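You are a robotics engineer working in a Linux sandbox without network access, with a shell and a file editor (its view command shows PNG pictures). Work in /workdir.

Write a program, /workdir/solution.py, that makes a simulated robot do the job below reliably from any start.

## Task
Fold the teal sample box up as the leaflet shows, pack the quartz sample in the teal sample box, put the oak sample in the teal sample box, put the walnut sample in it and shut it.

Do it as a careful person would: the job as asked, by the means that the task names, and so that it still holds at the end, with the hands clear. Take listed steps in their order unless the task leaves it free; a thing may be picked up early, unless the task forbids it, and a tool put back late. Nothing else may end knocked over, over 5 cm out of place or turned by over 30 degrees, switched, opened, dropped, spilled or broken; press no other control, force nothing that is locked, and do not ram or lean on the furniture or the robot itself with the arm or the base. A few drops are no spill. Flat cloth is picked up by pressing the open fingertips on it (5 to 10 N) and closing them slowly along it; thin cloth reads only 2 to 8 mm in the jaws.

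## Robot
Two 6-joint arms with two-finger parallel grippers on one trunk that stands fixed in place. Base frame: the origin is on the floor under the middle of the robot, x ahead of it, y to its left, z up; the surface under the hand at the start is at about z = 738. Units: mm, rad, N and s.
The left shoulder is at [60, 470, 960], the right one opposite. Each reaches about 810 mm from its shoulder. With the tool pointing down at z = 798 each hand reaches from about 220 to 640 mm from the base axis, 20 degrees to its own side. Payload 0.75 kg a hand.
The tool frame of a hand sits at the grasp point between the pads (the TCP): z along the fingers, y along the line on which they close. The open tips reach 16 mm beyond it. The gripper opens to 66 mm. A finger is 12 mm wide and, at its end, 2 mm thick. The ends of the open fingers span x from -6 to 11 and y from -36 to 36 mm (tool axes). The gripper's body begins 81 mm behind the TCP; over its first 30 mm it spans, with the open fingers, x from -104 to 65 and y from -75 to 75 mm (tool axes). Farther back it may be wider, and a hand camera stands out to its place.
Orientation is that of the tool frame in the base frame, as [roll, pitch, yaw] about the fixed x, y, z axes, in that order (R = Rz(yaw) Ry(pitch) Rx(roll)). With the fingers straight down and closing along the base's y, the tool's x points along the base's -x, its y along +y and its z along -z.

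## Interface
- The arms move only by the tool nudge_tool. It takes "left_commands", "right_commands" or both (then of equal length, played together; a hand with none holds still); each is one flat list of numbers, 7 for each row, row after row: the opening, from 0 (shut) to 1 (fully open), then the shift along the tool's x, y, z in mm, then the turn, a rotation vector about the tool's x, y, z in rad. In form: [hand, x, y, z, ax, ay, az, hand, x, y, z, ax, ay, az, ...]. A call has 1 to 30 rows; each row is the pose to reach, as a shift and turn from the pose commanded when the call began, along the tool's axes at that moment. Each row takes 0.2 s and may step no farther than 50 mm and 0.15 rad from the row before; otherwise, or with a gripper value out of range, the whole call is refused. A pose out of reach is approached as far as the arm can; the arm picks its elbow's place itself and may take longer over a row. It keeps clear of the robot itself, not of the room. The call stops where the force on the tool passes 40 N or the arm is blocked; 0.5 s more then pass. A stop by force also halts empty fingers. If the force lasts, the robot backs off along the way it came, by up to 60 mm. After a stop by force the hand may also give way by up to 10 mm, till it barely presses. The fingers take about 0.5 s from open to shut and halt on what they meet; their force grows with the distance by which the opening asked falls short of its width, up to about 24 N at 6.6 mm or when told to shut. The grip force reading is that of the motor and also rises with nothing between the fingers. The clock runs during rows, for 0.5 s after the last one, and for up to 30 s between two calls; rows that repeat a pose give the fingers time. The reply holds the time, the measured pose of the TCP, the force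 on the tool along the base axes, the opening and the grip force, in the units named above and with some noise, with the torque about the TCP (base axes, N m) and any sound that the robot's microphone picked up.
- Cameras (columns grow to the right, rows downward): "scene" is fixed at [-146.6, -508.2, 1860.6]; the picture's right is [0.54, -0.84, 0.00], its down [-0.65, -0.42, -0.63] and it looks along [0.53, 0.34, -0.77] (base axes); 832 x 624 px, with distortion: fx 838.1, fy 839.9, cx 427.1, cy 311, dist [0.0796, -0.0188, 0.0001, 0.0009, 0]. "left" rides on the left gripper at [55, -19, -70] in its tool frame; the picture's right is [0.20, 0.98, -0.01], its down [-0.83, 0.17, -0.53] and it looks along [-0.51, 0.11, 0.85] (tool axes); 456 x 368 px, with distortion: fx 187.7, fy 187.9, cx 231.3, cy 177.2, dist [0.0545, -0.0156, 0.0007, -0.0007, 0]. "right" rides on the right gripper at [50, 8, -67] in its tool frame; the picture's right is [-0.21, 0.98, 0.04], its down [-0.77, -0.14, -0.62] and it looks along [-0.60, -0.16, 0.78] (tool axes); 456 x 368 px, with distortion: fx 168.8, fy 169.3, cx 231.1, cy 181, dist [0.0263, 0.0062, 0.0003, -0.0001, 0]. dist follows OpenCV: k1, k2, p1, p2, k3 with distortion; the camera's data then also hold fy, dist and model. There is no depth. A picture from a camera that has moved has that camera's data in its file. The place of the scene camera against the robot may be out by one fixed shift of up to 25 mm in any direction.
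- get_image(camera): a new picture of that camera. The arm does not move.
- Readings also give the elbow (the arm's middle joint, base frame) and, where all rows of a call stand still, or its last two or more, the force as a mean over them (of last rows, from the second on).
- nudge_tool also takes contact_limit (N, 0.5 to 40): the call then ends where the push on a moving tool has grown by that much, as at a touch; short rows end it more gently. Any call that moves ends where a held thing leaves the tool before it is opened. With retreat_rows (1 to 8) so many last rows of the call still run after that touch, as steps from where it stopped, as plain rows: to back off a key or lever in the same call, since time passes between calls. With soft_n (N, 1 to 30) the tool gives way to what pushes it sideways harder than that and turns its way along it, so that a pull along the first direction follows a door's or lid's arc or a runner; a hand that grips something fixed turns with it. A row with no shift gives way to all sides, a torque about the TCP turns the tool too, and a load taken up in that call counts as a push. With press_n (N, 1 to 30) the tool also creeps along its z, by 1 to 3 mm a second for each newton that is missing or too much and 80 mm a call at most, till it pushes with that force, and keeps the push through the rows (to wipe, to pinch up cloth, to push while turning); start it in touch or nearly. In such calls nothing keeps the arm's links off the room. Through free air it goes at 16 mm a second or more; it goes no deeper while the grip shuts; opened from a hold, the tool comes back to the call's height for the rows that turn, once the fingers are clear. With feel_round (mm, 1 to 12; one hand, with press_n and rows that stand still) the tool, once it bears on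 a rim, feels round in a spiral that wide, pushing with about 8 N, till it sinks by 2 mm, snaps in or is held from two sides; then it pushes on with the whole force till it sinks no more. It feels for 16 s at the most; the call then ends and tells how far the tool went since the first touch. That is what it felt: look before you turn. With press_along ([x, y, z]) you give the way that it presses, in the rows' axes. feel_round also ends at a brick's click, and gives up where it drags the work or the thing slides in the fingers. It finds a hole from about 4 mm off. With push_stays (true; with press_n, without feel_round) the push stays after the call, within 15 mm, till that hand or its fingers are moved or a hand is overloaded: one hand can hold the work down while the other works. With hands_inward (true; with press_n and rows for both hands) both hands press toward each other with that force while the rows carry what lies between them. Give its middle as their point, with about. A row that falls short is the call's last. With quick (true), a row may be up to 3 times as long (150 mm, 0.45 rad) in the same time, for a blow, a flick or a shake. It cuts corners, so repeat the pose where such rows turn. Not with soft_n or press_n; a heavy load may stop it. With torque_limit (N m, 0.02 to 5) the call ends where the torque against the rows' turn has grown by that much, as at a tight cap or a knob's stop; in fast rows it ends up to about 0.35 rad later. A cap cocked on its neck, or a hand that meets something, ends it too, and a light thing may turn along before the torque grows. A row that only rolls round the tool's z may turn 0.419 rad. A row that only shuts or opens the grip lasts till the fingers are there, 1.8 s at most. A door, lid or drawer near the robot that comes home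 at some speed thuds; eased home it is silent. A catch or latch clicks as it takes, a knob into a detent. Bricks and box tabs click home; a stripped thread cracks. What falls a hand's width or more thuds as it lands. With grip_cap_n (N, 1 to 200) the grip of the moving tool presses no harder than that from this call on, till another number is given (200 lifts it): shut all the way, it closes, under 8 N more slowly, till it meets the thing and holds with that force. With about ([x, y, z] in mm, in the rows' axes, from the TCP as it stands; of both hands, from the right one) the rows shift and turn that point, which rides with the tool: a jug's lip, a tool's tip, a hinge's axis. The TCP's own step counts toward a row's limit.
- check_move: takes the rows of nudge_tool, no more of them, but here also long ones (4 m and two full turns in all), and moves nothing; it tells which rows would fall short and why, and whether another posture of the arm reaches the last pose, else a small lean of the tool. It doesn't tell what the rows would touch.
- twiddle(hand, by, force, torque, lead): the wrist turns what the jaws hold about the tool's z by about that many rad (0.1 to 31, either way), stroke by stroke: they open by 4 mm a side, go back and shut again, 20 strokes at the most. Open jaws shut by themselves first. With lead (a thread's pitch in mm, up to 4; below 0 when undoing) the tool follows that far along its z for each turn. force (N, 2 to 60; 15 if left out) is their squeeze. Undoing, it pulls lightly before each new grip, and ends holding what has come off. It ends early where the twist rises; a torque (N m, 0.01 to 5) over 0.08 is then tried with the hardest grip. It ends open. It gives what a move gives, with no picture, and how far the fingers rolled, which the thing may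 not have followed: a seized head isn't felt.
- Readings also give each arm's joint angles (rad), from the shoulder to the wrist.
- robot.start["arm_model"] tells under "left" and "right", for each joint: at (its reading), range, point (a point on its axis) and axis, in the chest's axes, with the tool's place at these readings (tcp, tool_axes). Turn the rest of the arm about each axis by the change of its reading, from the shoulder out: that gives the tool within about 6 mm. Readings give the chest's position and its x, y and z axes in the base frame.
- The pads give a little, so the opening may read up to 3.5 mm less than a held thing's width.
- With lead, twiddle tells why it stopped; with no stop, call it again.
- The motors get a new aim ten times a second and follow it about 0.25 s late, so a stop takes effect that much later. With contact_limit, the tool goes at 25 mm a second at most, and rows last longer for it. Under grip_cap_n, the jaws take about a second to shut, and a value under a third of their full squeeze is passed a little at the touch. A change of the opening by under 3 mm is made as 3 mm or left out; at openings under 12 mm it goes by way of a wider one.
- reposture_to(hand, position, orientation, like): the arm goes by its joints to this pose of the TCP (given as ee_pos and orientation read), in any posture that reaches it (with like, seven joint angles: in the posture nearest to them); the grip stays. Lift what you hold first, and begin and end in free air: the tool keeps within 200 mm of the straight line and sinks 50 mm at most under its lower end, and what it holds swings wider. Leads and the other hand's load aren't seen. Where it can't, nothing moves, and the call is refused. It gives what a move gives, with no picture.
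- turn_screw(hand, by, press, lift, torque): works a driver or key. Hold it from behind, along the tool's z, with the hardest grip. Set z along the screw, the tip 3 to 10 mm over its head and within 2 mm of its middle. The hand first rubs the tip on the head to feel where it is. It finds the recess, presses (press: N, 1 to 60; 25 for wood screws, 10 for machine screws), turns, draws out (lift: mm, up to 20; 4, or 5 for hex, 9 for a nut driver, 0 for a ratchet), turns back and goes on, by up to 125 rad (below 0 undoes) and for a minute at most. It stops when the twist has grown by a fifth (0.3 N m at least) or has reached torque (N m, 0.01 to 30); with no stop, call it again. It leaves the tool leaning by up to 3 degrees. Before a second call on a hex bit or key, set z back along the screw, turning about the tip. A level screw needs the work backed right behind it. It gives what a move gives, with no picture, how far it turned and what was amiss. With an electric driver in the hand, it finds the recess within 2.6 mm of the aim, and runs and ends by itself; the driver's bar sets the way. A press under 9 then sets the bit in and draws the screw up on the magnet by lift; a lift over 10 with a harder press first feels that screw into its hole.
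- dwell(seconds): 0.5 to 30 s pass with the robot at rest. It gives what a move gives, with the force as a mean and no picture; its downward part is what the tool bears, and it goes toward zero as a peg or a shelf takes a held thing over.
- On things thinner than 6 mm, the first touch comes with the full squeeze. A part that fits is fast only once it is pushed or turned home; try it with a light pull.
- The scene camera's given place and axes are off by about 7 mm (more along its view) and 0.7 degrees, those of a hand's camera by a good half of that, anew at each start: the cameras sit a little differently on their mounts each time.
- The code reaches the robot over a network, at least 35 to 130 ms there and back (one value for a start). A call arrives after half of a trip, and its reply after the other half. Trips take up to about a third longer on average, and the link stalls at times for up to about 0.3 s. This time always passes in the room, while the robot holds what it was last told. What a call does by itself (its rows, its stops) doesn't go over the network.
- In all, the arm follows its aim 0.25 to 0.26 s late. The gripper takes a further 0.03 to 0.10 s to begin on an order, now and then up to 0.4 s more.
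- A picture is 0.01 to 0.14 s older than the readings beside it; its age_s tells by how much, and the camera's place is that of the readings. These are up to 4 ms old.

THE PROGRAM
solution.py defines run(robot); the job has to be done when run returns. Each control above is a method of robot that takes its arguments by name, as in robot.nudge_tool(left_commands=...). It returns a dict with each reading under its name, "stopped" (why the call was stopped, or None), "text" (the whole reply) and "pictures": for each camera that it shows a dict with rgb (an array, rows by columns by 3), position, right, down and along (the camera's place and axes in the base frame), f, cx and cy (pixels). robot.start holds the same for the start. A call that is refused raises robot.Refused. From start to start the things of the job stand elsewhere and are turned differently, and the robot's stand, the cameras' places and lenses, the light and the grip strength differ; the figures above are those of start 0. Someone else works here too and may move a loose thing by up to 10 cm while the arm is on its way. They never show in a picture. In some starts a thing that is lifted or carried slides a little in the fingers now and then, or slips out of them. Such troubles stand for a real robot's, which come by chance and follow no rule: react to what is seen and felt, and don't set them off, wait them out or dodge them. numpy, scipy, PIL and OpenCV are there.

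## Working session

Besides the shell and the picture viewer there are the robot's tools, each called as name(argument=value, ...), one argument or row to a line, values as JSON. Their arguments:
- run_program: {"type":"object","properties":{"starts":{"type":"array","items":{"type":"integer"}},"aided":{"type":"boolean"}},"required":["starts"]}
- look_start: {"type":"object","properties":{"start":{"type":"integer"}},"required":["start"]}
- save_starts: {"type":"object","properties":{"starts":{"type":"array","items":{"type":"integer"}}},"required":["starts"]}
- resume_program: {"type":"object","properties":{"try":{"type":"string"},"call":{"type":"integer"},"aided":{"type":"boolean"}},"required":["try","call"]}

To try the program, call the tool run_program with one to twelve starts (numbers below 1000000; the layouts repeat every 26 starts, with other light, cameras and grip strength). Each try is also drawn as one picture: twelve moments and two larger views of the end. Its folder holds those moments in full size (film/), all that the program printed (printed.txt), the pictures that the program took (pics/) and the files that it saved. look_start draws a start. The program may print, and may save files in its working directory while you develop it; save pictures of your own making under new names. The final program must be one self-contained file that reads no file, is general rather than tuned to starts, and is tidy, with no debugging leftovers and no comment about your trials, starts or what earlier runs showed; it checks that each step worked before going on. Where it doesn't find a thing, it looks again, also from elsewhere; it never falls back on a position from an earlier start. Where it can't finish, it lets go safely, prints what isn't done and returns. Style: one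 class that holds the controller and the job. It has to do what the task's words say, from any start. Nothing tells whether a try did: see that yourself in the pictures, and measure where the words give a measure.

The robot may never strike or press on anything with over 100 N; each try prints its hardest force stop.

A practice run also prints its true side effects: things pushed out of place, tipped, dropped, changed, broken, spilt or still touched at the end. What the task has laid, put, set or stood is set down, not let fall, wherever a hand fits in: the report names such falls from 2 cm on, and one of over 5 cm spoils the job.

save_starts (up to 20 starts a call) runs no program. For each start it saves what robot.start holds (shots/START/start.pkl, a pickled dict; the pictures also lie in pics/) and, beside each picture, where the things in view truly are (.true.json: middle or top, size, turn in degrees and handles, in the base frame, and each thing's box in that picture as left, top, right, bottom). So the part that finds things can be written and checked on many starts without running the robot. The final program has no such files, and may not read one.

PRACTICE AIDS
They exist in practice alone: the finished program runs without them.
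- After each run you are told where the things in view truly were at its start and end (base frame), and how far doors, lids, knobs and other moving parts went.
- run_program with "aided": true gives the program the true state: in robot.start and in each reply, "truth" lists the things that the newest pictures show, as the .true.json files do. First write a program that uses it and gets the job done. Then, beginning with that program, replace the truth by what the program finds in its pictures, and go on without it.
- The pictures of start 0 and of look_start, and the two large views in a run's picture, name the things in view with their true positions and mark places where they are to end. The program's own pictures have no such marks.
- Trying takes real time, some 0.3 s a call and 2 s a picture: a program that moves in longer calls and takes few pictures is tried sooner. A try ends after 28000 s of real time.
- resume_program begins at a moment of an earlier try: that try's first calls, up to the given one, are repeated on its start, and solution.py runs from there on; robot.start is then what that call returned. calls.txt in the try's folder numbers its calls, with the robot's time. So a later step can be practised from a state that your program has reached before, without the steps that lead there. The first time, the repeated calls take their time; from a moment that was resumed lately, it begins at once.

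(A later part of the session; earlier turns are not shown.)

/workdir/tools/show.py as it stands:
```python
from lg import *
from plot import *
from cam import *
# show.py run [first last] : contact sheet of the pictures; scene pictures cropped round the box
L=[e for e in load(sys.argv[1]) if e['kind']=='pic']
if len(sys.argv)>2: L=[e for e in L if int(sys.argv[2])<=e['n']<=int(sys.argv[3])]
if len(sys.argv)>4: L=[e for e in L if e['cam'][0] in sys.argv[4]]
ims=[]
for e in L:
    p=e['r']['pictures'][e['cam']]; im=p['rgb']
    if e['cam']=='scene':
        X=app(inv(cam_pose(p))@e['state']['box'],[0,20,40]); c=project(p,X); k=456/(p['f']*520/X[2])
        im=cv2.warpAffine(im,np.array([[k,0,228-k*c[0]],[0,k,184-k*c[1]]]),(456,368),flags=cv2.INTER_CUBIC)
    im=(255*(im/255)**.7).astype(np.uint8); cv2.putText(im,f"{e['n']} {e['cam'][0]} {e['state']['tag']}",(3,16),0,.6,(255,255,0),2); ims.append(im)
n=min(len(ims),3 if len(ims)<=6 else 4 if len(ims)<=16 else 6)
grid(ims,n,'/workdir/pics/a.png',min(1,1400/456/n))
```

```bash
cd /workdir && cat motion.py kin.py cam.py dev.py chain.py
```

```text
import re
from cam import *
HANDS=('left','right')
TIP=pose(None,[4.0,0.0,16.0])
FRICTION=np.array([2.4,2.3,7.0,2.0,3.2,2.5])*1e-3
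DRAG=np.array([0,1.64,0,0,1.,0])*1e-3
SAG=np.array([0,2.4,2.2,8.5,4.3,0])*1e-3
def gravity(h,q):
    T,P,A=chain(h,q); M=[(1,.79,P[1]+.7*(P[2]-P[1])),(2,.74,P[2]+.62*(P[3]-P[2])),(5,.85,app(T,[-4,0,-105]))]
    return sum(m*9.81e-3*(np.cross(c-P,[0,0,-1])*A).sum(1)*(np.arange(6)<=k) for k,m,c in M)
STIFF=np.array([70.,300.,310.,88.,150.,10.])
SOFTLO=QLO+[.05,.05,.5,.1,.05,.06]; SOFTHI=QHI-[.05,.06,.05,.1,.05,.06]
BODY=[[0,y,-102,29] for y in (-54,-20,20,54)]+[[-77,0,-115,40],[0,0,-150,38],[0,0,-200,40]]
FINGER=[[12,13,-60,15.9],[-12,13,-60,15.9],[0,10,-35,15.9],[1,7,-15,11],[2,3,3,6]]
OTHER={'left':'right','right':'left'}
class Halt(Exception): pass
def heading(az,tilt):
    a,t=np.radians([az,tilt]); return np.array([np.sin(t)*np.cos(a),np.sin(t)*np.sin(a),-np.cos(t)])
def orient(az,tilt,yaz):
    """fingers tilted from straight down toward az; their closing line points (seen before tilting) to yaz"""
    a=np.radians(az)
    return rotmat(np.radians(tilt)*np.array([np.sin(a),-np.cos(a),0]))@rz(np.radians(yaz-90))@ry(np.pi)
class Motion:
    def __init__(s,robot):
        s.robot=robot; s.last=robot.start
        s.jaw={h:min(66.,s.last[h+'_gripper_width']) for h in HANDS}
        s.off={h:np.zeros(6) for h in HANDS}; s.shift={h:np.zeros(3) for h in HANDS}
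        s.want={h:s.joints(h) for h in HANDS}
        s.cmd={h:fk(h,q-.77*SAG*gravity(h,q)) for h,q in s.want.items()}
        s.lean={h:np.zeros(6) for h in HANDS}
        s.bias={h:np.zeros(6) for h in HANDS}
        s.box=np.eye(4); s.floor=750.; s.clicks=0; s.rows=[]; s.carrying=False
        s.mount={h:inv(read_pose(s.last,h))@cam_pose(s.last['pictures'][h]) for h in HANDS if h in s.last['pictures']}
        s.force={h:np.zeros(3) for h in HANDS}; s.pushing=dict(s.force); s.finger_y={h:0. for h in HANDS}
    def joints(s,h):
        q=read_q(s.last,h); J=jac(h,q)[:3]
        return q+J.T@np.linalg.solve(J@J.T+np.eye(3)*100**2,np.array(s.last[h+'_ee_pos'])-fk(h,q)[:3,3])
    def arm(s,h,q):
        T,P,A=chain(h,q+s.off[h]); T[:3,3]+=s.shift[h]
        return T,P+s.shift[h],A
    def tip(s,h,q=None): return s.arm(h,s.joints(h) if q is None else q)[0]@TIP
    def goal(s,h): return s.tip(h,s.want[h])
    def balls(s,h,q,jaw=None):
        """spheres that wrap the hand and forearm: centres, radii, last joint that moves them"""
        T,P,A=s.arm(h,q); w=(s.jaw[h] if jaw is None else jaw)/2
        L=np.array([*BODY,[*s.mount[h][:3,3]-[0,0,8],17]]+[[x,k*(w+y),z,r] for k in (1,-1) for x,y,z,r in FINGER])
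        C=np.vstack([app(T,L[:,:3]),[P[3]+u*(P[2]-P[3]) for u in (.15,.3,.5)]])
        return C,np.r_[L[:,3],[34]*3],np.r_[[5]*len(L),[2]*3]
    def gaps(s,h,C,r,other):
        """clearances and the directions in which they grow"""
        d=np.c_[np.maximum(C[:,0]-185,0),0*r,np.maximum(C[:,2]-833,0)]+[1e-3,0,1e-3]; n=np.linalg.norm(d,axis=1)
        G=[(n-r-10,d/n[:,None]),(np.where(r>16,C[:,2]-r-s.floor,99),np.tile([0,0,1.],(len(r),1)))]
        if other is not None:
            D=C[:,None]-other[0]; n=np.linalg.norm(D,axis=2); g=n-r[:,None]-other[1]-10; k=g.argmin(1); i=np.arange(len(r))
            G.append((g[i,k],D[i,k]/n[i,k,None]))
        return G
    def solve(s,h,T,near,other=None,stay=3.,jaw=None,firm=(25,25,25)):
        q=near.copy(); firm=np.array(firm,float); work=[0,s.finger_y[h],0]
        for it in range(40):
            F,P,A=s.arm(h,q); F=F@TIP
            J=[np.cross(A,app(F,work)-P).T*3,firm[:,None]*(F[:3,:3].T@A.T),stay*np.eye(6)]
            e=[3*(app(T,work)-app(F,work)),firm*rotvec(F[:3,:3].T@T[:3,:3]),stay*(near-q)]
            over=np.clip(q,SOFTLO,SOFTHI)-q; J.append(np.diag(600.*(over!=0))); e.append(600*over)
            C,r,j=s.balls(h,q,jaw); worst=0
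            for g,n in s.gaps(h,C,r,other):
                for i in np.where(g<0)[0]:
                    J.append(1.5*(np.cross(A,C[i]-P)@n[i]*(np.arange(6)<=j[i]))[None]); e.append([-1.5*g[i]]); worst=max(worst,-g[i])
            J=np.vstack(J); d=np.linalg.solve(J.T@J+np.eye(6)*(20+it*it*2),J.T@np.concatenate(e))
            q=q+d*min(1,.25/(abs(d).max()+1e-12))
            if abs(d).max()<2e-4: break
        miss=max(np.linalg.norm(e[0])/3,worst/3,abs(over).max()*100)
        return q,miss,np.linalg.norm(e[1])/25
    def best(s,h,T,other=None):
        out=[]
        for b in (1,-1):
            q=ik(h,T@inv(TIP))[0]
            if b<0: q[3:]=(q[3]%(2*np.pi))-np.pi,-q[4],(q[5]%(2*np.pi))-np.pi
            q,miss,turn=s.solve(h,T,np.clip(q-s.off[h],SOFTLO,SOFTHI),other,stay=.3)
            out.append((miss+3*turn+.15*abs(q[3])+.03*abs(q[5]),miss,q))
        _,miss,q=min(out,key=lambda o:o[0])
        if miss>2: raise Halt(f'{h} cannot reach {T[:3,3].round()} {q.round(2)} {miss:.1f}')
        return q
    def command(s,h,q,lean,F):
        """the pose to ask for so that the soft joints come to q and push with the force F"""
        g=gravity(h,q); push=jac(h,q+s.off[h],TIP[:3,3]+[0,s.finger_y[h],0])[:3].T@F*1e-3/STIFF
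        return fk(h,np.clip(q+(FRICTION+DRAG*abs(g))*lean-SAG*g-s.bias[h]+push,QLO,QHI))
    def play(s,Q,jaws=None,rate=5,gentle=False,later=False,**kw):
        n=len(next(iter(Q.values())))
        for k in range(n):
            row={}
            for h in Q:
                q=Q[h][k]; step=q-s.want[h]; d=s.force[h]-s.pushing[h]
                s.lean[h]=np.clip(s.lean[h]+(np.clip(step/.0003,-.17,.17) if gentle else step/.0015),-1,1)
                s.pushing[h]=s.pushing[h]+d/min(n-k,np.linalg.norm(d)//rate+1); s.want[h]=q
                if jaws and h in jaws: s.jaw[h]=jaws[h][k]
                row[h]=s.command(h,q,s.lean[h],s.pushing[h]),s.jaw[h]
            s.rows.append(row)
        if not later: s.send(**kw)
    def send(s,**kw):
        rows,s.rows=s.rows,[]; slips=0
        while rows:
            fine=[{h:(s.cmd[h],0) for h in rows[0]}]
            for new in rows:
                old=fine[-1]; n=max(int(max(np.linalg.norm(D[:3,3])/48,np.linalg.norm(rotvec(D[:3,:3]))/.14))+1 for h in new for D in [inv(old[h][0])@new[h][0]])
                fine+=[{h:(blend(old[h][0],T,(i+1)/n),w) for h,(T,w) in new.items()} for i in range(n)]
            call=fine[1:31]
            s.last=s.robot.nudge_tool(**{h+'_commands':[float(x) for r in call for D in [inv(s.cmd[h])@r[h][0]] for x in (r[h][1]/66,*D[:3,3],*rotvec(D[:3,:3]))] for h in call[0]},**kw)
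            text,stop=s.last['text'],s.last['stopped']; m=re.search(r'stopped in row (\d+)',text) or re.search(r'arm can: row (\d+)',text); done=int(m.group(1)) if m else len(call)
            s.clicks+=sum(l.count('click') for l in text.split('\n') if 'heard' in l)
            for h in call[0]:
                s.cmd[h]=fine[done][h][0]
                if stop: q=s.joints(h); s.cmd[h]=fk(h,q-.75*SAG*gravity(h,q))
            s.note('move'); rows=fine[done+1:]
            if stop and 'left the tool' in stop and not s.carrying and slips<5: rows=rows or fine[-1:]; slips+=1
            elif m or stop:
                for h in call[0]: s.want[h]=s.joints(h)
                raise Halt(stop or [l for l in text.split('\n') if 'arm can' in l][0])
    def resync(s):
        """in free air, take the commanded poses from where the hands are"""
        for h in HANDS: s.want[h]=s.joints(h); s.cmd[h]=s.command(h,s.want[h],s.lean[h],s.pushing[h])
    def felt(s,h):
        """force that the fingertip exerts, from how far the joints with little friction are bent"""
        q=s.joints(h); bend=ik(h,s.cmd[h],q)[0]+SAG*gravity(h,q)-q; w=1/np.array([.25,3.9,2.3,.35,1.,.06])
        J=jac(h,q+s.off[h],TIP[:3,3]+[0,s.finger_y[h],0])[:3].T*1e-3
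        return np.linalg.lstsq(J*w[:,None],STIFF*bend*w,rcond=None)[0]
    def note(s,*a,**k): pass
    def path(s,speed=60,hold=0,jaw=None,rate=5,gentle=False,later=False,**P):
        """straight lines through tip poses (base frame), lists of equal length"""
        P={h:[s.goal(h)]+(list(v) if isinstance(v,list) else [v]) for h,v in P.items()}
        Q={h:[s.want[h]] for h in P}
        for k in range(1,len(next(iter(P.values())))):
            n=max(int(max(np.linalg.norm(v[k][:3,3]-v[k-1][:3,3])/(speed*.2),np.linalg.norm(rotvec(v[k][:3,:3].T@v[k-1][:3,:3]))/np.clip(speed*.0015,.04,.125)))+1 for v in P.values())
            for i in range(n):
                for h,v in P.items():
                    o=OTHER[h]; q,miss,turn=s.solve(h,blend(v[k-1],v[k],(i+1)/n),Q[h][-1],s.balls(o,Q[o][-1] if o in Q else s.want[o]),stay=8.)
                    if miss>2: raise Halt(f'{h} cannot reach {v[k][:3,3].round()} {q.round(2)} {miss:.1f}')
                    Q[h].append(q)
        parts=np.max([abs(np.diff(q,axis=0)).max(1) for q in Q.values()],0)//.2+1
        Q={h:[a+(b-a)*(i+1)/n for a,b,n in zip(q,q[1:],parts) for i in range(int(n))]+q[-1:]*hold for h,q in Q.items()}
        s.play(Q,{h:np.r_[np.linspace(s.jaw[h],w,len(Q[h])-hold+1)[1:],[w]*hold] for h,w in (jaw or {}).items()},rate,gentle,later)
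    def swing(s,**T):
        """joint-space move"""
        E={}
        for h in T:
            o=OTHER[h]; E[h]=s.best(h,T[h],s.balls(o,E.get(o,s.want[o])) if o in E or o not in T else None)
        n=2
        for h in T:
            F=[fk(h,s.want[h]+u*(E[h]-s.want[h])) for u in np.linspace(0,1,9)]
            n=max(n,int(8*1.57*max(max(np.linalg.norm(a[:3,3]-b[:3,3])/36,np.linalg.norm(rotvec(a[:3,:3].T@b[:3,:3]))/.125) for a,b in zip(F,F[1:])))+2)
        s.play({h:[s.want[h]+(.5-.5*np.cos(np.pi*(i+1)/n))*(E[h]-s.want[h]) for i in range(n)] for h in T})
    def settle(s,*hands,tol=1.0):
        for k in range(4):
            Q={}
            for h in hands:
                if np.linalg.norm(s.tip(h)[:3,3]-s.goal(h)[:3,3])>tol:
                    q=s.joints(h); Q[h]=[s.want[h]]; e=q-s.want[h]
                    s.bias[h]=np.clip(s.bias[h]+.7*e,-.04,.04); s.want[h]=s.want[h]+np.sign(e)*np.maximum(abs(e)-.001,0)
            if not Q: return
            s.play(Q)
    def grip(s,h,w,rows=3,**kw):
        s.jaw[h]=w; s.play({h:[s.want[h]]*rows},**kw)
        return s.last[h+'_gripper_width']
    def at(s,p,R,y=0): return s.box@pose(R,np.array(p,float)-R[:,1]*y)
import numpy as np
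from scipy.spatial.transform import Rotation as Rot
SIDE={'left':-1.0,'right':1.0}
SHOULDER={'left':np.array([60.,470.,960.]),'right':np.array([60.,-470.,960.])}
UPPER=np.hypot(59.55,300.); KNEE=np.arctan2(59.55,300.); FORE=300.; HAND=199.7
QLO=np.array([-3.054,-1.815,0.035,-3.054,-1.832,-3.054]); QHI=np.array([3.054,1.2217,3.106,3.054,2.199,3.054])
def rx(a): c,s=np.cos(a),np.sin(a); return np.array([[1,0,0],[0,c,-s],[0,s,c]])
def ry(a): c,s=np.cos(a),np.sin(a); return np.array([[c,0,s],[0,1,0],[-s,0,c]])
def rz(a): c,s=np.cos(a),np.sin(a); return np.array([[c,-s,0],[s,c,0],[0,0,1]])
def pose(R=None,p=(0,0,0)):
    T=np.eye(4); T[:3,3]=p
    if R is not None: T[:3,:3]=R
    return T
def inv(T): return pose(T[:3,:3].T,-T[:3,:3].T@T[:3,3])
def app(T,P): return np.asarray(P,float)@T[:3,:3].T+T[:3,3]
def unit(v): v=np.asarray(v,float); return v/np.linalg.norm(v)
def rotvec(R): return Rot.from_matrix(R).as_rotvec()
def rotmat(v): return Rot.from_rotvec(v).as_matrix()
def chain(h,q):
    s=SIDE[h]; S=SHOULDER[h]
    R0=rz(s*q[0]); R1=R0@ry(q[1]); E=S+R1@[59.55,0,300.]
    R2=R1@ry(q[2]); W=E+R2[:,2]*FORE; R3=R2@rz(s*q[3]); R4=R3@ry(q[4]); R5=R4@rz(s*q[5])
    P=np.array([S,S,E,W,W,W]); A=np.array([[0,0,s],R0[:,1],R0[:,1],s*R2[:,2],R3[:,1],s*R4[:,2]])
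    return pose(R5,W+HAND*R5[:,2]),P,A
def fk(h,q): return chain(h,q)[0]
def jac(h,q,pt=(0,0,0)):
    T,P,A=chain(h,q); return np.vstack([np.cross(A,app(T,pt)-P).T,A.T])
def ik(h,T,near=None):
    """joint angles and by how many mm the wrist falls short"""
    s=SIDE[h]; w=T[:3,3]-HAND*T[:3,2]-SHOULDER[h]
    yaw=np.arctan2(w[1],w[0]); r=np.hypot(w[0],w[1]); d=np.hypot(r,w[2])
    short=d-(UPPER+FORE-1e-6); d=min(d,UPPER+FORE-1e-6)
    bend=np.arccos((d*d-UPPER**2-FORE**2)/(2*UPPER*FORE))
    q1=np.arctan2(r,w[2])-np.arctan2(FORE*np.sin(bend),UPPER+FORE*np.cos(bend))-KNEE; q2=bend+KNEE
    M=(rz(yaw)@ry(q1+q2)).T@T[:3,:3]
    b=np.arccos(np.clip(M[2,2],-1,1)); a=np.arctan2(M[1,2],M[0,2]); c=np.arctan2(M[2,1],-M[2,0])
    wrap=lambda x:(x+np.pi)%(2*np.pi)-np.pi
    opts=[np.array([s*yaw,q1,q2,s*a,b,s*c]),np.array([s*yaw,q1,q2,s*wrap(a+np.pi),-b,s*wrap(c+np.pi)])]
    q=opts[0] if near is None else min(opts,key=lambda o:np.abs(wrap(o-near)).sum())
    return q,short
def read_pose(r,h): return pose(Rot.from_euler('xyz',r[h+'_orientation']).as_matrix(),r[h+'_ee_pos'])
def read_q(r,h): return np.array(r[h+'_joint angles'])[[0,1,3,4,5,6]]
def tool(az,tilt,roll=0):
    """fingers pointing down, tilted by tilt toward azimuth az; roll about the fingers (deg)"""
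    return rz(np.radians(az))@ry(np.pi-np.radians(tilt))@rz(np.radians(roll))
def blend(A,B,u):
    return pose(A[:3,:3]@rotmat(u*rotvec(A[:3,:3].T@B[:3,:3])),A[:3,3]+u*(B[:3,3]-A[:3,3]))
import numpy as np, cv2
from kin import *
def cam_pose(p):
    R=np.array([p['right'],p['down'],p['along']],float).T
    u,_,v=np.linalg.svd(R); return pose(u@v,p['position'])
def project(p,X):
    """X in camera axes"""
    z=np.maximum(X[...,2],1e-3); x=X[...,0]/z; y=X[...,1]/z
    k1,k2,p1,p2,k3=p['dist']; r2=np.minimum(x*x+y*y,3.5)
    g=1+r2*(k1+r2*(k2+r2*k3))
    xc=np.clip(x,-2,2); yc=np.clip(y,-2,2)
    return np.stack([p['cx']+p['f']*(x*g+2*p1*xc*yc+p2*(r2+2*xc*xc)),p['cy']+p['fy']*(y*g+p1*(r2+2*yc*yc)+2*p2*xc*yc)],-1)
def rays(p,uv):
    K=np.array([[p['f'],0,p['cx']],[0,p['fy'],p['cy']],[0,0,1]])
    n=cv2.undistortPointsIter(np.asarray(uv,float).reshape(-1,1,2),K,np.array(p['dist'],float),None,None,(3,30,1e-9)).reshape(-1,2)
    return np.c_[n,np.ones(len(n))]
def rectify(p,Tcb,xr,yr,res,z=0):
    """Tcb: camera from box; picture has y to the right, x down"""
    X,Y=np.meshgrid(np.arange(*xr,res),np.arange(*yr,res),indexing='ij')
    C=app(Tcb,np.stack([X,Y,np.full_like(X,z)],-1))
    uv=project(p,C).astype(np.float32); uv[C[...,2]<10]=-9
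    return cv2.remap(p['rgb'],uv[...,0],uv[...,1],cv2.INTER_CUBIC)
import pickle,time,os,sys,traceback
from job import *
np.set_printoptions(linewidth=200,suppress=True,precision=1)
SHORT={'left side':'Ls','right side':'Rs','left front ear':'Lfe','right front ear':'Rfe','left back ear':'Lbe','right back ear':'Rbe','front wall':'fw','wall top':'wt','inner wall':'iw','back wall':'bw','lid':'lid','left lid wing':'Lw','right lid wing':'Rw','lid flap':'flap'}
class Dev:
    calls=0; quiet=False; gauge=np.eye(4)
    def settle(s,*a,**k):
        q=s.quiet; s.quiet=True; super().settle(*a,**k); s.quiet=q
    def begin(s):
        s.f=open('log.pkl','wb'); s.txt=open('log.txt','w'); s.tag=''; s.shown={}; s.prev={}
        pickle.dump(dict(kind='start',r=s.robot.start),s.f)
    def say(s,*a): print(*a,file=s.txt,flush=True)
    def angles(s,r=None):
        return {SHORT[t['name'][16:]]:t['now'] for t in (r or s.last).get('truth',[]) if 'now' in t}
    def true_box(s,r=None):
        th={t['name'][16:]:t for t in (r or s.last).get('truth',[]) if t['name'].startswith('teal')}
        M={'':(0,0),'left side':(-91.5,0),'right side':(91.5,0),'front wall':(0,-96.5),'back wall':(0,96.6)}
        ks=[k for k in M if k in th]
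        if len(ks)<2: return None
        A=np.array([[*M[k],0] for k in ks]); B=np.array([th[k].get('pivot',th[k]['centre']) for k in ks]); a=A-A.mean(0); b=B-B.mean(0)
        y=np.arctan2((a[:,0]*b[:,1]-a[:,1]*b[:,0]).sum(),(a[:,:2]*b[:,:2]).sum()); s.tilt=th.get('',{}).get('tilt')
        return s.gauge@pose(rz(y),B.mean(0)-rz(y)@A.mean(0))
    def state(s): return {k:v for k,v in s.__dict__.items() if k not in('quiet','robot','f','txt','last','views','outline')}
    def note(s,kind,r=None,**k):
        s.calls+=1
        pickle.dump(dict(kind=kind,r=r or s.last,last=s.last,state=s.state(),n=s.calls,**k),s.f); s.f.flush()
        if kind=='move': s.things={}
        s.seen.update(s.angles(r)); s.things.update({t['name']:t for t in (r or s.last).get('truth',[])})
        if kind!='move': return
        out=f'{s.calls} {s.tag}'
        for h in HANDS:
            I=inv(s.box); p=(I@s.tip(h))[:3,3]; g=(I@s.goal(h))[:3,3]
            key=np.r_[p,g,s.last[h+'_gripper_width'],s.felt(h)/2]
            if h in s.prev and abs(key-s.prev[h]).max()<1: continue
            s.prev[h]=key
            out+=' %s(%.0f %.0f %.1f|%.0f %.0f %.0f|w%.0f F%.0f %.0f %.0f)'%(h[0].upper(),*p,*(p-g),s.last[h+'_gripper_width'],*(I[:3,:3]@s.felt(h)))
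        A=s.angles(); B=s.true_box()
        if B is not None:
            D=inv(s.box)@B; A.update(bx=D[0,3],by=D[1,3],bz=D[2,3],byaw=np.degrees(np.arctan2(D[1,0],D[0,0])),tilt=s.tilt or 0)
        for n,a in A.items():
            if abs(a-s.shown.get(n,0))>=1.8: out+=f' {n}={a:.0f}'; s.shown[n]=a
        for l in s.last['text'].split('\n'):
            if not l.startswith(('left_','right_','t:','chest','stops so')) and 'allow' not in l: out+=' !'+l[:200]
        s.line=out.replace('-0 ','0 ').replace('-0|','0|')
        if not s.quiet or '!' in out or (s.quiet==2 and '=' in out): s.say(s.line)
    def mark(s):
        pickle.dump(dict(kind='mark',last=s.last,state=s.state(),n=s.calls),s.f); s.f.flush(); s.say(s.calls,'MARK')
    def snap(s,*cams):
        for c in cams or ('scene',):
            r=s.robot.get_image(camera=c); s.note('pic',r,cam=c)
    def restore(s,run,call):
        sys.path.insert(0,'/workdir/tools'); from lg import load
        import glob
        E=[e for d in glob.glob(f'/workdir/runs/{run}*') for e in load(os.path.basename(d)) if e.get('n',-1)==call or (call is None and e['kind']=='mark')][::-1]
        e=min(E,key=lambda e:sum(abs(np.array(e['last'][k])-s.last[k]).sum() for k in ('left_ee_pos','right_ee_pos'))+.1*abs(e['last']['t']-s.last['t'])); s.__dict__.update(e['state']); s.shown={}; s.prev={}
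        s.say('restored',np.array(e['last']['left_ee_pos'])-s.last['left_ee_pos'],np.array(e['last']['right_ee_pos'])-s.last['right_ee_pos'])
class X(Dev,Job):
    def __init__(s,robot):
        super().__init__(robot); s.begin(); s.fold={n:0. for n in PANELS}; s.seen={}; s.things={}
    def measure(s,views):
        s.fold.update(s.seen); s.box=s.true_box(dict(truth=list(s.things.values()))); s.say('   fold',{k:round(v) for k,v in s.fold.items() if abs(v)>1.5},'box',s.box[:3,3],round(np.degrees(np.arctan2(s.box[1,0],s.box[0,0])),1))
    def known(s):
        s.off={'left':np.array([42.6,15,-12,-124.3,1,-6.1])*1e-3,'right':np.array([5.8,2,5,7.2,-34,56.8])*1e-3}
        c,y=pickle.load(open('/workdir/shots/poses.pkl','rb'))[1]; s.box=pose(rz(y),c)
def guarded(job,cls=None):
    def run(robot):
        s=(cls or X)(robot)
        try: job(s)
        except Exception as e:
            s.say('9999 EXC',repr(e)[:300],[(f.name,f.lineno) for f in traceback.extract_tb(e.__traceback__)][1:])
            s.snap('scene')
    return run
import sys; sys.path.insert(0,'/workdir')
from dev import *
@guarded
def run(s):
    s.quiet=2
    s.find_blank(); s.centre_blank(); s.snap('scene'); s.gauge=s.box@inv(s.true_box()); s.mark()
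    s.fold_box(); s.attempt(['bw','lid','flap'],s.shut_lid); s.mark()
```

```bash
cd /workdir && cat sight.py vf.sh v.sh va.sh && ls tools runs | tail -80 && df -h . && du -sh runs
```

```text
from motion import *
from scipy.ndimage import map_coordinates
def both(half): return half+[(-x,y) for x,y in half[::-1]]
PANELS={'base':(None,0,0,both([(91.5,-96.5),(91.5,96.6)])),
 'fw':('base',(0,-96.5),(0,-1),both([(92.5,-147.5),(92.5,-96.5)])),
 'wt':('fw',(0,-147.5),(0,-1),both([(89,-154.5),(89,-147.5)])),
 'iw':('wt',(0,-154.5),(0,-1),both([(33,-204.5),(34,-207.4),(66,-207.4),(67,-204.5),(85.6,-204.5),(88.5,-154.5)])),
 'bw':('base',(0,96.6),(0,1),both([(90.5,96.6),(90.5,147.7)])),
 'lid':('bw',(0,147.7),(0,1),both([(87,147.7),(87,330.7)])),
 'flap':('lid',(0,330.7),(0,1),both([(80.9,330.7),(69.1,373)]))}
for n,k in (('L',-1),('R',1)):
    m=lambda P:[(k*x,y) for x,y in P][::k]
    PANELS[n+'s']=('base',(k*91.5,0),(k,0),m([(91.5,-93),(142.5,-93),(142.5,93),(91.5,93)]))
    PANELS[n+'fe']=(n+'s',(0,-93),(0,-1),m([(94.3,-153.2),(131,-153),(140.4,-133.7),(140.6,-93),(94.3,-93)]))
    PANELS[n+'be']=(n+'s',(0,93),(0,1),m([(94.3,93),(140.6,93),(140,132.5),(130.5,151.3),(94.3,151.6)]))
    PANELS[n+'w']=('lid',(k*87,0),(k,0),m([(87,154),(99.8,158.2),(111.2,169.8),(120.1,184),(128,200),(128,306.8),(87,323)]))
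CORNER=np.array([8.7,32.6,16.])
CAMERAS=(*HANDS,'scene')
def tealness(rgb):
    c=rgb.astype(np.float32); return (c[...,1]+.4*c[...,2]-1.4*c[...,0])/(c.sum(-1)+30)
def twist(x): return pose(rotmat(x[3:6]*1e-3),x[:3])
class Sight(Motion):
    def __init__(s,robot):
        super().__init__(robot)
        s.cal={'scene':np.zeros(7),'left':np.zeros(16),'right':np.zeros(16)}
        m=np.zeros((3600,2400),np.uint8)
        for _,_,_,P in PANELS.values(): cv2.fillPoly(m,[np.int32(np.round((np.array(P)+[300,370])*4))],1)
        for x in (-68,33): m[int((370-91.5)*4):(370-87)*4,(300+x)*4:(335+x)*4]=0
        s.outline=(cv2.distanceTransform(1-m,cv2.DIST_L2,0)-cv2.distanceTransform(m,cv2.DIST_L2,0))[::4,::4]/4+.12
    def look(s,*cams):
        views=[]
        for c in cams or CAMERAS:
            r=s.robot.get_image(camera=c); s.note('pic',r,cam=c); views.append(s.view(c,r['pictures'][c]))
        return views
    def view(s,c,p):
        v=dict(p,cam=c)
        if c in HANDS:
            q=read_q(s.last,c); T=cam_pose(p)@inv(s.mount[c]); F=fk(c,q); J=jac(c,q)*np.repeat([1,200],3)[:,None]
            v['q']=q+np.linalg.solve(J.T@J+400*np.eye(6),J.T@np.r_[T[:3,3]-F[:3,3],200*rotvec(T[:3,:3]@F[:3,:3].T)])
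        rgb=cv2.GaussianBlur(p['rgb'].astype(np.float32),(0,0),.6); t=tealness(cv2.GaussianBlur(rgb,(0,0),.8))
        v['teal']=t>.15; v['wood']=(t<-.02)&(rgb[...,0]>60)
        grow=lambda m,n:cv2.dilate(m.astype(np.float32),np.ones((n,n)))
        near=v['wood']&(grow(v['teal'],15)>0); v['rim']=np.zeros((0,3))
        if near.sum()>50:
            w=unit(np.median(rgb[near],0)); d=np.median(rgb[v['teal']],0); a=rgb@(d-w*(d@w)); a=a/np.maximum(grow(cv2.blur(a,(3,3)),7),1)-.5
            ok=(grow(v['teal'],5)>0)&(grow(v['wood'],7)>0); uv=[]
            for dy,dx in ((0,1),(1,0)):
                b=np.roll(a,(-dy,-dx),(0,1)); y,x=np.nonzero((ok&(a*b<0))[2:-2,2:-2]); y+=2; x+=2
                u=a[y,x]/(a[y,x]-b[y,x]); uv.append(np.c_[x+dx*u,y+dy*u])
            uv=np.vstack(uv)
            if len(uv)>40: v['rim']=rays(p,uv[::3])
        return v
    def corners(s,h,v,rgb):
        """where the outer corners of the open fingertips show in a hand's picture"""
        out=[]; grey=cv2.GaussianBlur(rgb.astype(np.float32)[...,1],(0,0),.5)
        for k in (1,-1):
            c,end,back=project(v,app(inv(s.mount[h]),(CORNER+[[0,0,0],[-8,0,0],[4,6,-16]])*[1,k,1])); d=unit(unit(c-back)+unit(c-end)); n=np.array([-d[1],d[0]])
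            for size in (30,14,8):
                A,B=np.meshgrid(*[np.linspace(-size,size,121)]*2,indexing='ij'); G=np.float32(c+A[...,None]*d+B[...,None]*n)
                g=cv2.remap(grey,G[...,0],G[...,1],cv2.INTER_LINEAR); dark=np.percentile(g[:20],15)
                lab=cv2.connectedComponents(np.uint8(g<.5*(dark+np.median(g[90:,30:91]))))[1]; m=lab==np.bincount(lab[:20].ravel(),minlength=2)[1:].argmax()+1
                a,b=(A+.5*B)[m].max(),(A-.5*B)[m].max(); c=c+d*(a+b)/2+n*(a-b)
            out.append(c)
        return np.array(out)
    def eye(s,v,x=None):
        c=v['cam']; x=s.cal[c] if x is None else x
        return (pose(None,x[13:])@fk(c,v['q']+x[7:13]*1e-3)@s.mount[c] if c in HANDS else cam_pose(v))@twist(x)
    def rough(s,views):
        """pose of the flat blank by matching its shape on a map of the table"""
        M=sum(rectify(dict(v,rgb=np.float32(v['teal'])-.7*np.float32(v['wood'])),inv(s.eye(v)),(-200,1100),(-900,1000),8.,s.box[2,3]) for v in views)
        X,Y=np.meshgrid(*[np.arange(-400,401,8.)]*2,indexing='ij'); best=[]
        for a in np.radians(np.arange(-180,180,4)):
            c,n=np.cos(a),np.sin(a); T=map_coordinates(s.outline,[c*Y-n*X+370,c*X+n*Y+300],order=0,cval=9)<0
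            _,top,_,(j,i)=cv2.minMaxLoc(cv2.matchTemplate(M,np.float32(T),cv2.TM_CCORR)); best.append((top/T.sum(),a,200+8*i,-500+8*j))
        top,a,x,y=max(best)
        return pose(rz(a),[x,y,s.box[2,3]]),top
    def misfit(s,v,T):
        """how far (px) the teal rim in a view lies from the flat blank's outline; T: camera in box frame"""
        D=v['rim']@T[:3,:3].T; k=(1.5-T[2,3])/np.minimum(D[:,2],-.05); P=T[:2,3]+k[:,None]*D[:,:2]
        return map_coordinates(s.outline,[P[:,1]+370,P[:,0]+300],order=1,mode='nearest',output=float)/(k/v['f']+.5)
    def descend(s,f,x,spread,scales,mean=0):
        for c in scales:
            r=f(x); J=np.array([f(x+e*.2)-f(x-e*.2) for e in np.eye(len(x))]).T/.4
            w=1/(1+(r/c)**2)**2/(c*c*4); H=J.T@(J*w[:,None])+np.diag(1/spread**2)
            x=x-np.linalg.solve(H,J.T@(w*r)+(x-mean)/spread**2)
        return x
    def calibrate(s,views,scales=(8,6,4,3,2,2,1.5,1.5,1.5)):
        tips={h:[(V[0],s.corners(h,V[0],np.mean([v['rgb'] for v in V],0)))] for h in HANDS for V in [[v for v in views if v['cam']==h]]}
        views=[v for v in views if len(v['rim'])]; B=s.box; part={'scene':slice(4,11),'left':slice(11,27),'right':slice(27,43)}
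        box=lambda x:B@pose(rz(x[3]*1e-3),x[:3]); memo={}
        def f(x):
            out=[]
            for c in CAMERAS:
                key=(c,*x[:4],*x[part[c]])
                if key not in memo: memo[key]=[s.misfit(v,inv(box(x))@s.eye(v,x[part[c]]))-x[part[c]][6] for v in views if v['cam']==c]+[
                    np.tile(np.ravel(project(v,app(inv(s.mount[c]@twist(x[part[c]])),CORNER*[[1,1,1],[1,-1,1]]))-uv)*.1,1000) for v,uv in tips.get(c,[])]
                out+=memo[key]
            return np.concatenate(out)
        spread=np.array([1e3]*4+[20]*3+[10]*3+[.3]+([4]*3+[6]*3+[.3]+[30]*3+[60]*3+[4]*3)*2,float)
        x=s.descend(f,np.r_[np.zeros(4),np.concatenate([s.cal[c] for c in part])],spread,scales)
        s.box=box(x); s.cal={c:x[part[c]] for c in CAMERAS}; s.off={h:s.cal[h][7:13]*1e-3 for h in HANDS}; s.shift={h:s.cal[h][13:] for h in HANDS}; s.floor=s.box[2,3]+8
        return [np.mean(abs(s.misfit(v,inv(s.box)@s.eye(v)))<1) for v in views]
    def overview(s):
        s.swing(**{h:pose(orient(0,0,90+20*SIDE[h]),[270,-200*SIDE[h],1080]) for h in HANDS})
        return s.look()
    def find_blank(s):
        s.box=pose(None,[0,0,740.]); views=s.overview(); s.box,top=s.rough(views)
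        s.calibrate(views,(40,30,25,20,15,12,10,8,6,4,3,2,2))
        return s.survey(views,((90,35,40,260),(90,15,90,190),(130,25,170,260)))
    def survey(s,views,stands=((130,25,170,260),(20,30,140,240),(90,15,90,190),(90,35,40,260),(30,10,-10,240),(0,0,90,300))):
        for az,tilt,yaz,far in stands:
            T={}
            for h in HANDS:
                k=SIDE[h]; R=orient(k*az,tilt,90+k*(yaz-90)); aim=app(s.box,[0,-110 if k>0 else 260,0])
                p=aim-R@app(s.mount[h]@pose(),far*unit([0,-.3,1])); p[0]=np.clip(p[0],280,500); p[2]=max(p[2],s.box[2,3]+110)
                mid=app(s.box,[0,75,0])[1]; p[1]=mid-k*max(k*(mid-p[1]),150)
                w=p-215*R[:,2]-SHOULDER[h]; p-=w*max(0,1-560/np.linalg.norm(w)); T[h]=pose(R,p)
            s.swing(**T); views+=s.look(*HANDS)
        return s.calibrate(views)
    def locate(s,views,scales=(20,14,10,7,5,3,2,1.5,1.5)):
        views=[v for v in views if len(v['rim'])]; B=s.box; E=[s.eye(v) for v in views]
        box=lambda x:B@pose(rz(x[2]*1e-3),[*x[:2],0])
        f=lambda x:np.concatenate([s.misfit(v,inv(box(x))@e)-s.cal[v['cam']][6] for v,e in zip(views,E)])
        x=s.descend(f,np.zeros(3),np.full(3,1e3),scales); s.box=box(x)
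        return np.mean(abs(f(x))<1.5)
#!/bin/bash
# vf.sh [run]: short history (changes at each inspection) of every start of a run
r=${1:-$(ls /workdir/runs | sort -V | tail -1)}; for d in $(ls -d /workdir/runs/${r%%_*}_* | sort -V); do echo "== $(basename $d)"; python3 - $d/log.txt <<'P'
import sys,re
old={}; n=0; tag=''; out=[]
for l in open(sys.argv[1]):
    m=re.match(r'(\d+) (\S*)',l)
    if m: n=m.group(1); tag=m.group(2) if m.group(2)!='MARK' else tag
    if l.startswith('   fold'):
        d=eval(l[l.index('{'):l.index('}')+1]); out.append(tag+':'+','.join((k if k!=tag else '')+str(d.get(k,0)) for k in {**old,**d,**({tag:0} if tag in('Rs','Ls','Rw','Lw','fw','flap') else {})} if abs(d.get(k,0)-old.get(k,0))>2 or k==tag)); old=d
    elif 'MARK' in l: out.append(f'[{n}]')
    elif 'HALT' in l or 'EXC' in l or l.startswith('   >'): out.append(f'<{n} {l.strip()[:170]}>')
    elif 'heard' in l: out.append('('+l[l.index('heard')+7:].strip()[:30]+')')
print(' '.join(out))
P
done
#!/bin/bash
# v.sh [first last cams]: log of the newest run and its contact sheet
r=$(ls -d /workdir/runs/*/ | sort -V | tail -1); r=$(basename $r); echo $r
awk -v a=${1:-0} -v b=${2:-99999} '{if($1+0>0)n=$1+0; if(n>=a&&n<=b)print}' /workdir/runs/$r/log.txt | cut -c1-700
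cd /workdir/tools; python3 show.py $r ${1:-0} ${2:-99999} $3 2>&1 | tail -1
#!/bin/bash
# va.sh [n]: last n log lines of every start of the newest run
r=$(ls /workdir/runs | sort -V | tail -1); for d in $(ls -d /workdir/runs/${r%%_*}_* | sort -V); do echo "== $(basename $d)"; tail -n ${1:-5} $d/log.txt | cut -c1-400; done
051_start19
052_start19
053_start19
054_start3
055_start19
056_start19
057_start19
058_start19
059_start19
060_start19
061_start19
062_start19
063_start19
064_start19
065_start0
065_start1
065_start11
065_start3
066_start11
067_start11
068_start11
069_start3
070_start0
070_start1
070_start11
070_start3
071_start1
072_start1
073_start1
074_start12
074_start16
074_start19
074_start3
075_start12
076_start12
077_start14
077_start26
077_start27
077_start37

tools:
__pycache__
a1.py
a2.py
a3.py
a4.py
a5.py
a6.py
a7.py
b1.py
b2.py
b3.py
b4.py
b5.py
b6.py
b7.py
b8.py
bb.py
blk.py
cal.pkl
cc.py
clr.py
dry.py
ff.py
full.py
geom0.py
k1.py
k2.pkl
k2.py
k3.py
lg.py
off.py
pk.py
plot.py
r1.py
show.py
st.py
tab.py
top.py
top2.py
Filesystem      Size  Used Avail Use% Mounted on
/dev/vda        252G  5.1G   77G   7% /
3.5G	runs
```

```bash
cd /workdir && awk '$1>=440' runs/077_start37/log.txt | tail -60 | cut -c1-220
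```

```text
   > False 7.6
   fold {'Rs': 8} box [419.8   1.4 744.9] 1.6
   > True 48.2
   fold {'Rs': 85, 'Rfe': -22, 'Rbe': -22} box [420.4   0.6 744.9] 1.9
   fold {'Rs': 92, 'Rfe': -22, 'Rbe': -35} box [421.   -1.4 744.9] 2.0
   > False 56.5
   fold {'Ls': 32, 'Rs': 92, 'Rfe': -22, 'Rbe': -35} box [421.6  -0.6 744.9] 1.7
   fold {'Ls': 86, 'Lfe': -28, 'Lbe': -28, 'Rs': 92, 'Rfe': -22, 'Rbe': -35} box [426.2   3.  744.9] 0.7
   fold {'Ls': 86, 'Lfe': -28, 'Lbe': -28, 'Rs': 89, 'Rfe': 90, 'Rbe': -35} box [426.8   1.6 744.9] 0.8
   fold {'Ls': 87, 'Lfe': 84, 'Lbe': -28, 'Rs': 89, 'Rfe': 90, 'Rbe': -35} box [426.3   1.8 744.9] 0.6
   fold {'Ls': 87, 'Lfe': 92, 'Lbe': -28, 'Rs': 89, 'Rfe': 90, 'Rbe': -35} box [426.3   1.  744.9] 0.7
   > True 21.5
   fold {'fw': 45, 'wt': 10, 'Ls': 87, 'Lfe': 92, 'Lbe': -28, 'Rs': 89, 'Rfe': 90, 'Rbe': -35} box [427.5  -1.  744.9] 0.7
   fold {'fw': 89, 'wt': 91, 'iw': 88, 'Ls': 89, 'Lfe': 90, 'Lbe': -28, 'Rs': 90, 'Rfe': 90, 'Rbe': -35} box [430.4  -0.8 744.9] 2.0
   fold {'fw': 89, 'wt': 91, 'iw': 88, 'Ls': 89, 'Lfe': 90, 'Lbe': -28, 'Rs': 90, 'Rfe': 90, 'Rbe': 90} box [429.   -0.6 744.9] 2.2
   fold {'fw': 89, 'wt': 91, 'iw': 88, 'Ls': 90, 'Lfe': 90, 'Lbe': 85, 'Rs': 90, 'Rfe': 90, 'Rbe': 90} box [430.   -0.4 744.9] 2.0
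   fold {'fw': 89, 'wt': 91, 'iw': 88, 'Ls': 90, 'Lfe': 90, 'Lbe': 92, 'Rs': 90, 'Rfe': 90, 'Rbe': 90} box [430.2  -0.  744.9] 1.9
   fold {'fw': 90, 'wt': 91, 'iw': 88, 'Ls': 90, 'Lfe': 90, 'Lbe': 92, 'Rs': 90, 'Rfe': 90, 'Rbe': 90} box [425.8 -98.3 744.9] 1.8
   > False 2.5
   fold {'fw': 89, 'wt': 91, 'iw': 88, 'Ls': 90, 'Lfe': 90, 'Lbe': 92, 'Rs': 90, 'Rfe': 90, 'Rbe': 90, 'Rw': 2} box [425.7 -98.2 744.9] 1.9
   > True 38.9
   fold {'fw': 89, 'wt': 91, 'iw': 88, 'Ls': 90, 'Lfe': 90, 'Lbe': 92, 'Rs': 90, 'Rfe': 90, 'Rbe': 90, 'Rw': 97} box [425.7 -97.8 744.9] 1.7
   > False 26.6
   fold {'fw': 89, 'wt': 91, 'iw': 88, 'Ls': 90, 'Lfe': 90, 'Lbe': 91, 'Lw': 26, 'Rs': 90, 'Rfe': 90, 'Rbe': 90, 'Rw': 97} box [424.7 -97.4 744.9] 1.9
   fold {'fw': 89, 'wt': 91, 'iw': 88, 'Ls': 90, 'Lfe': 90, 'Lbe': 91, 'Lw': 97, 'Rs': 90, 'Rfe': 90, 'Rbe': 90, 'Rw': 97} box [424.7 -97.4 744.9] 1.9
   > True 55.2
   fold {'fw': 89, 'wt': 91, 'iw': 88, 'flap': 57, 'Ls': 90, 'Lfe': 90, 'Lbe': 91, 'Lw': 97, 'Rs': 90, 'Rfe': 90, 'Rbe': 90, 'Rw': 97} box [424.1 -97.2 744.9] 1.4
   fold {'fw': 89, 'wt': 91, 'iw': 88, 'bw': 18, 'flap': 57, 'Ls': 90, 'Lfe': 90, 'Lbe': 91, 'Lw': 90, 'Rs': 90, 'Rfe': 90, 'Rbe': 90, 'Rw': 97} box [426.1 -94.9 744.9] 1.5
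445 bw L(-22 155 259.5|0 2 0|w50 F-3 3 -0) R(-24 -97 148.5|-2 0 -1|w66 F-5 -5 10) bx=0 by=0
452 bw L(0 199 171.3|0 1 0|w50 F3 -4 1) lid=6
453 bw L(1 149 171.3|1 2 -1|w50 F6 -8 -4) lid=8 bw=69
454 bw L(2 100 148.8|2 0 0|w50 F5 -7 -4) bw=85
455 bw L(5 73 116.7|5 1 0|w50 F2 -4 -4) lid=21 bw=90
456 bw L(1 217 276.5|1 17 -3|w50 F5 -5 0) bw=31 lid=5
   fold {'fw': 89, 'wt': 91, 'iw': 88, 'bw': 31, 'lid': 5, 'flap': 57, 'Ls': 90, 'Lfe': 90, 'Lbe': 91, 'Lw': 90, 'Rs': 90, 'Rfe': 90, 'Rbe': 90, 'Rw': 97} box [426.6 -94.  744.9] 1.9
464 MARK
472 shut L(1 199 172.7|1 1 2|w50 F1 -2 -1) lid=7 bw=56
473 shut L(1 147 172.2|1 1 0|w50 F6 -8 -3) lid=9 bw=69
474 shut L(2 101 147.9|2 1 -1|w50 F4 -7 -3) bw=83
475 shut L(5 74 116.8|5 2 0|w50 F3 -6 -4) lid=20 bw=90
475 MARK
476 shut L(2 57 110.1|2 -1 1|w50 F0 -6 -7) lid=36
477 shut L(1 43 97.3|1 -1 0|w50 F0 -4 -8) lid=51
478 shut L(1 35 84.4|1 -1 -1|w50 F2 -7 -10) lid=64
480 shut L(0 32 87.1|0 -3 1|w50 F3 -9 -13) R(1 -87 49.8|1 -5 -2|w0 F0 2 -6) lid=62 flap=71 by=-3
481 shut L(1 32 89.3|1 -3 4|w50 F4 -10 -15) R(3 -89 48.1|3 -7 -3|w0 F1 3 -13) lid=59 flap=87 bx=2
482 shut L(4 29 89.4|4 -2 13|w51 F7 -16 -24) R(5 -91 47.2|5 -9 -3|w0 F1 4 -6) flap=89 Rbe=92 bx=4 by=-7
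483 shut L(4 26 76.3|4 -3 8|w50 F3 -8 -21) flap=104 lid=71
484 shut L(4 24 71.6|4 -3 11|w50 F2 -7 -19) lid=75 Rbe=90
485 shut L(5 24 75.3|1 0 4|w50 F-2 3 4) R(3 -86 48.1|3 -4 -3|w0 F-2 1 -2) flap=100 lid=78 bw=87 by=-2
486 shut L(6 22 82.4|2 -2 11|w50 F0 0 -0) R(2 -114 88.1|2 -4 -2|w0 F-5 -2 11) lid=69 flap=51 bw=90
487 shut L(7 26 111.9|3 2 0|w50 F1 -2 4) R(0 -69 59.5|0 1 0|w0 F2 2 -4) lid=60 flap=58 bw=82
490 shut L(7 23 224.7|3 -1 3|w50 F-1 2 3) Lbe=90 by=-4
492 shut R(1 -69 161.9|1 1 1|w0 F-2 -2 3) lid=50 bw=62
493 shut L(-19 138 161.1|1 -17 11|w66 F1 0 -1) R(-16 -93 152.6|4 2 3|w66 F-2 -1 1) flap=116 lid=71 bw=5 Lbe=92 bx=42 by=-20 bz=7 byaw=20 tilt=3
494 shut L(-22 153 152.5|-2 -2 2|w66 F4 -4 -7) R(-18 -96 149.1|2 -1 -1|w66 F-4 -3 2) flap=124 lid=58 bx=90 by=-31 bz=20 byaw=32 tilt=8
   fold {'fw': 90, 'wt': 92, 'iw': 88, 'bw': 6, 'lid': 58, 'flap': 124, 'Ls': 90, 'Lfe': 90, 'Lbe': 92, 'Lw': 90, 'Rs': 90, 'Rfe': 90, 'Rbe': 90, 'Rw': 97} box [ 517.6 -122.   764.6] 33.5
497 MARK
```

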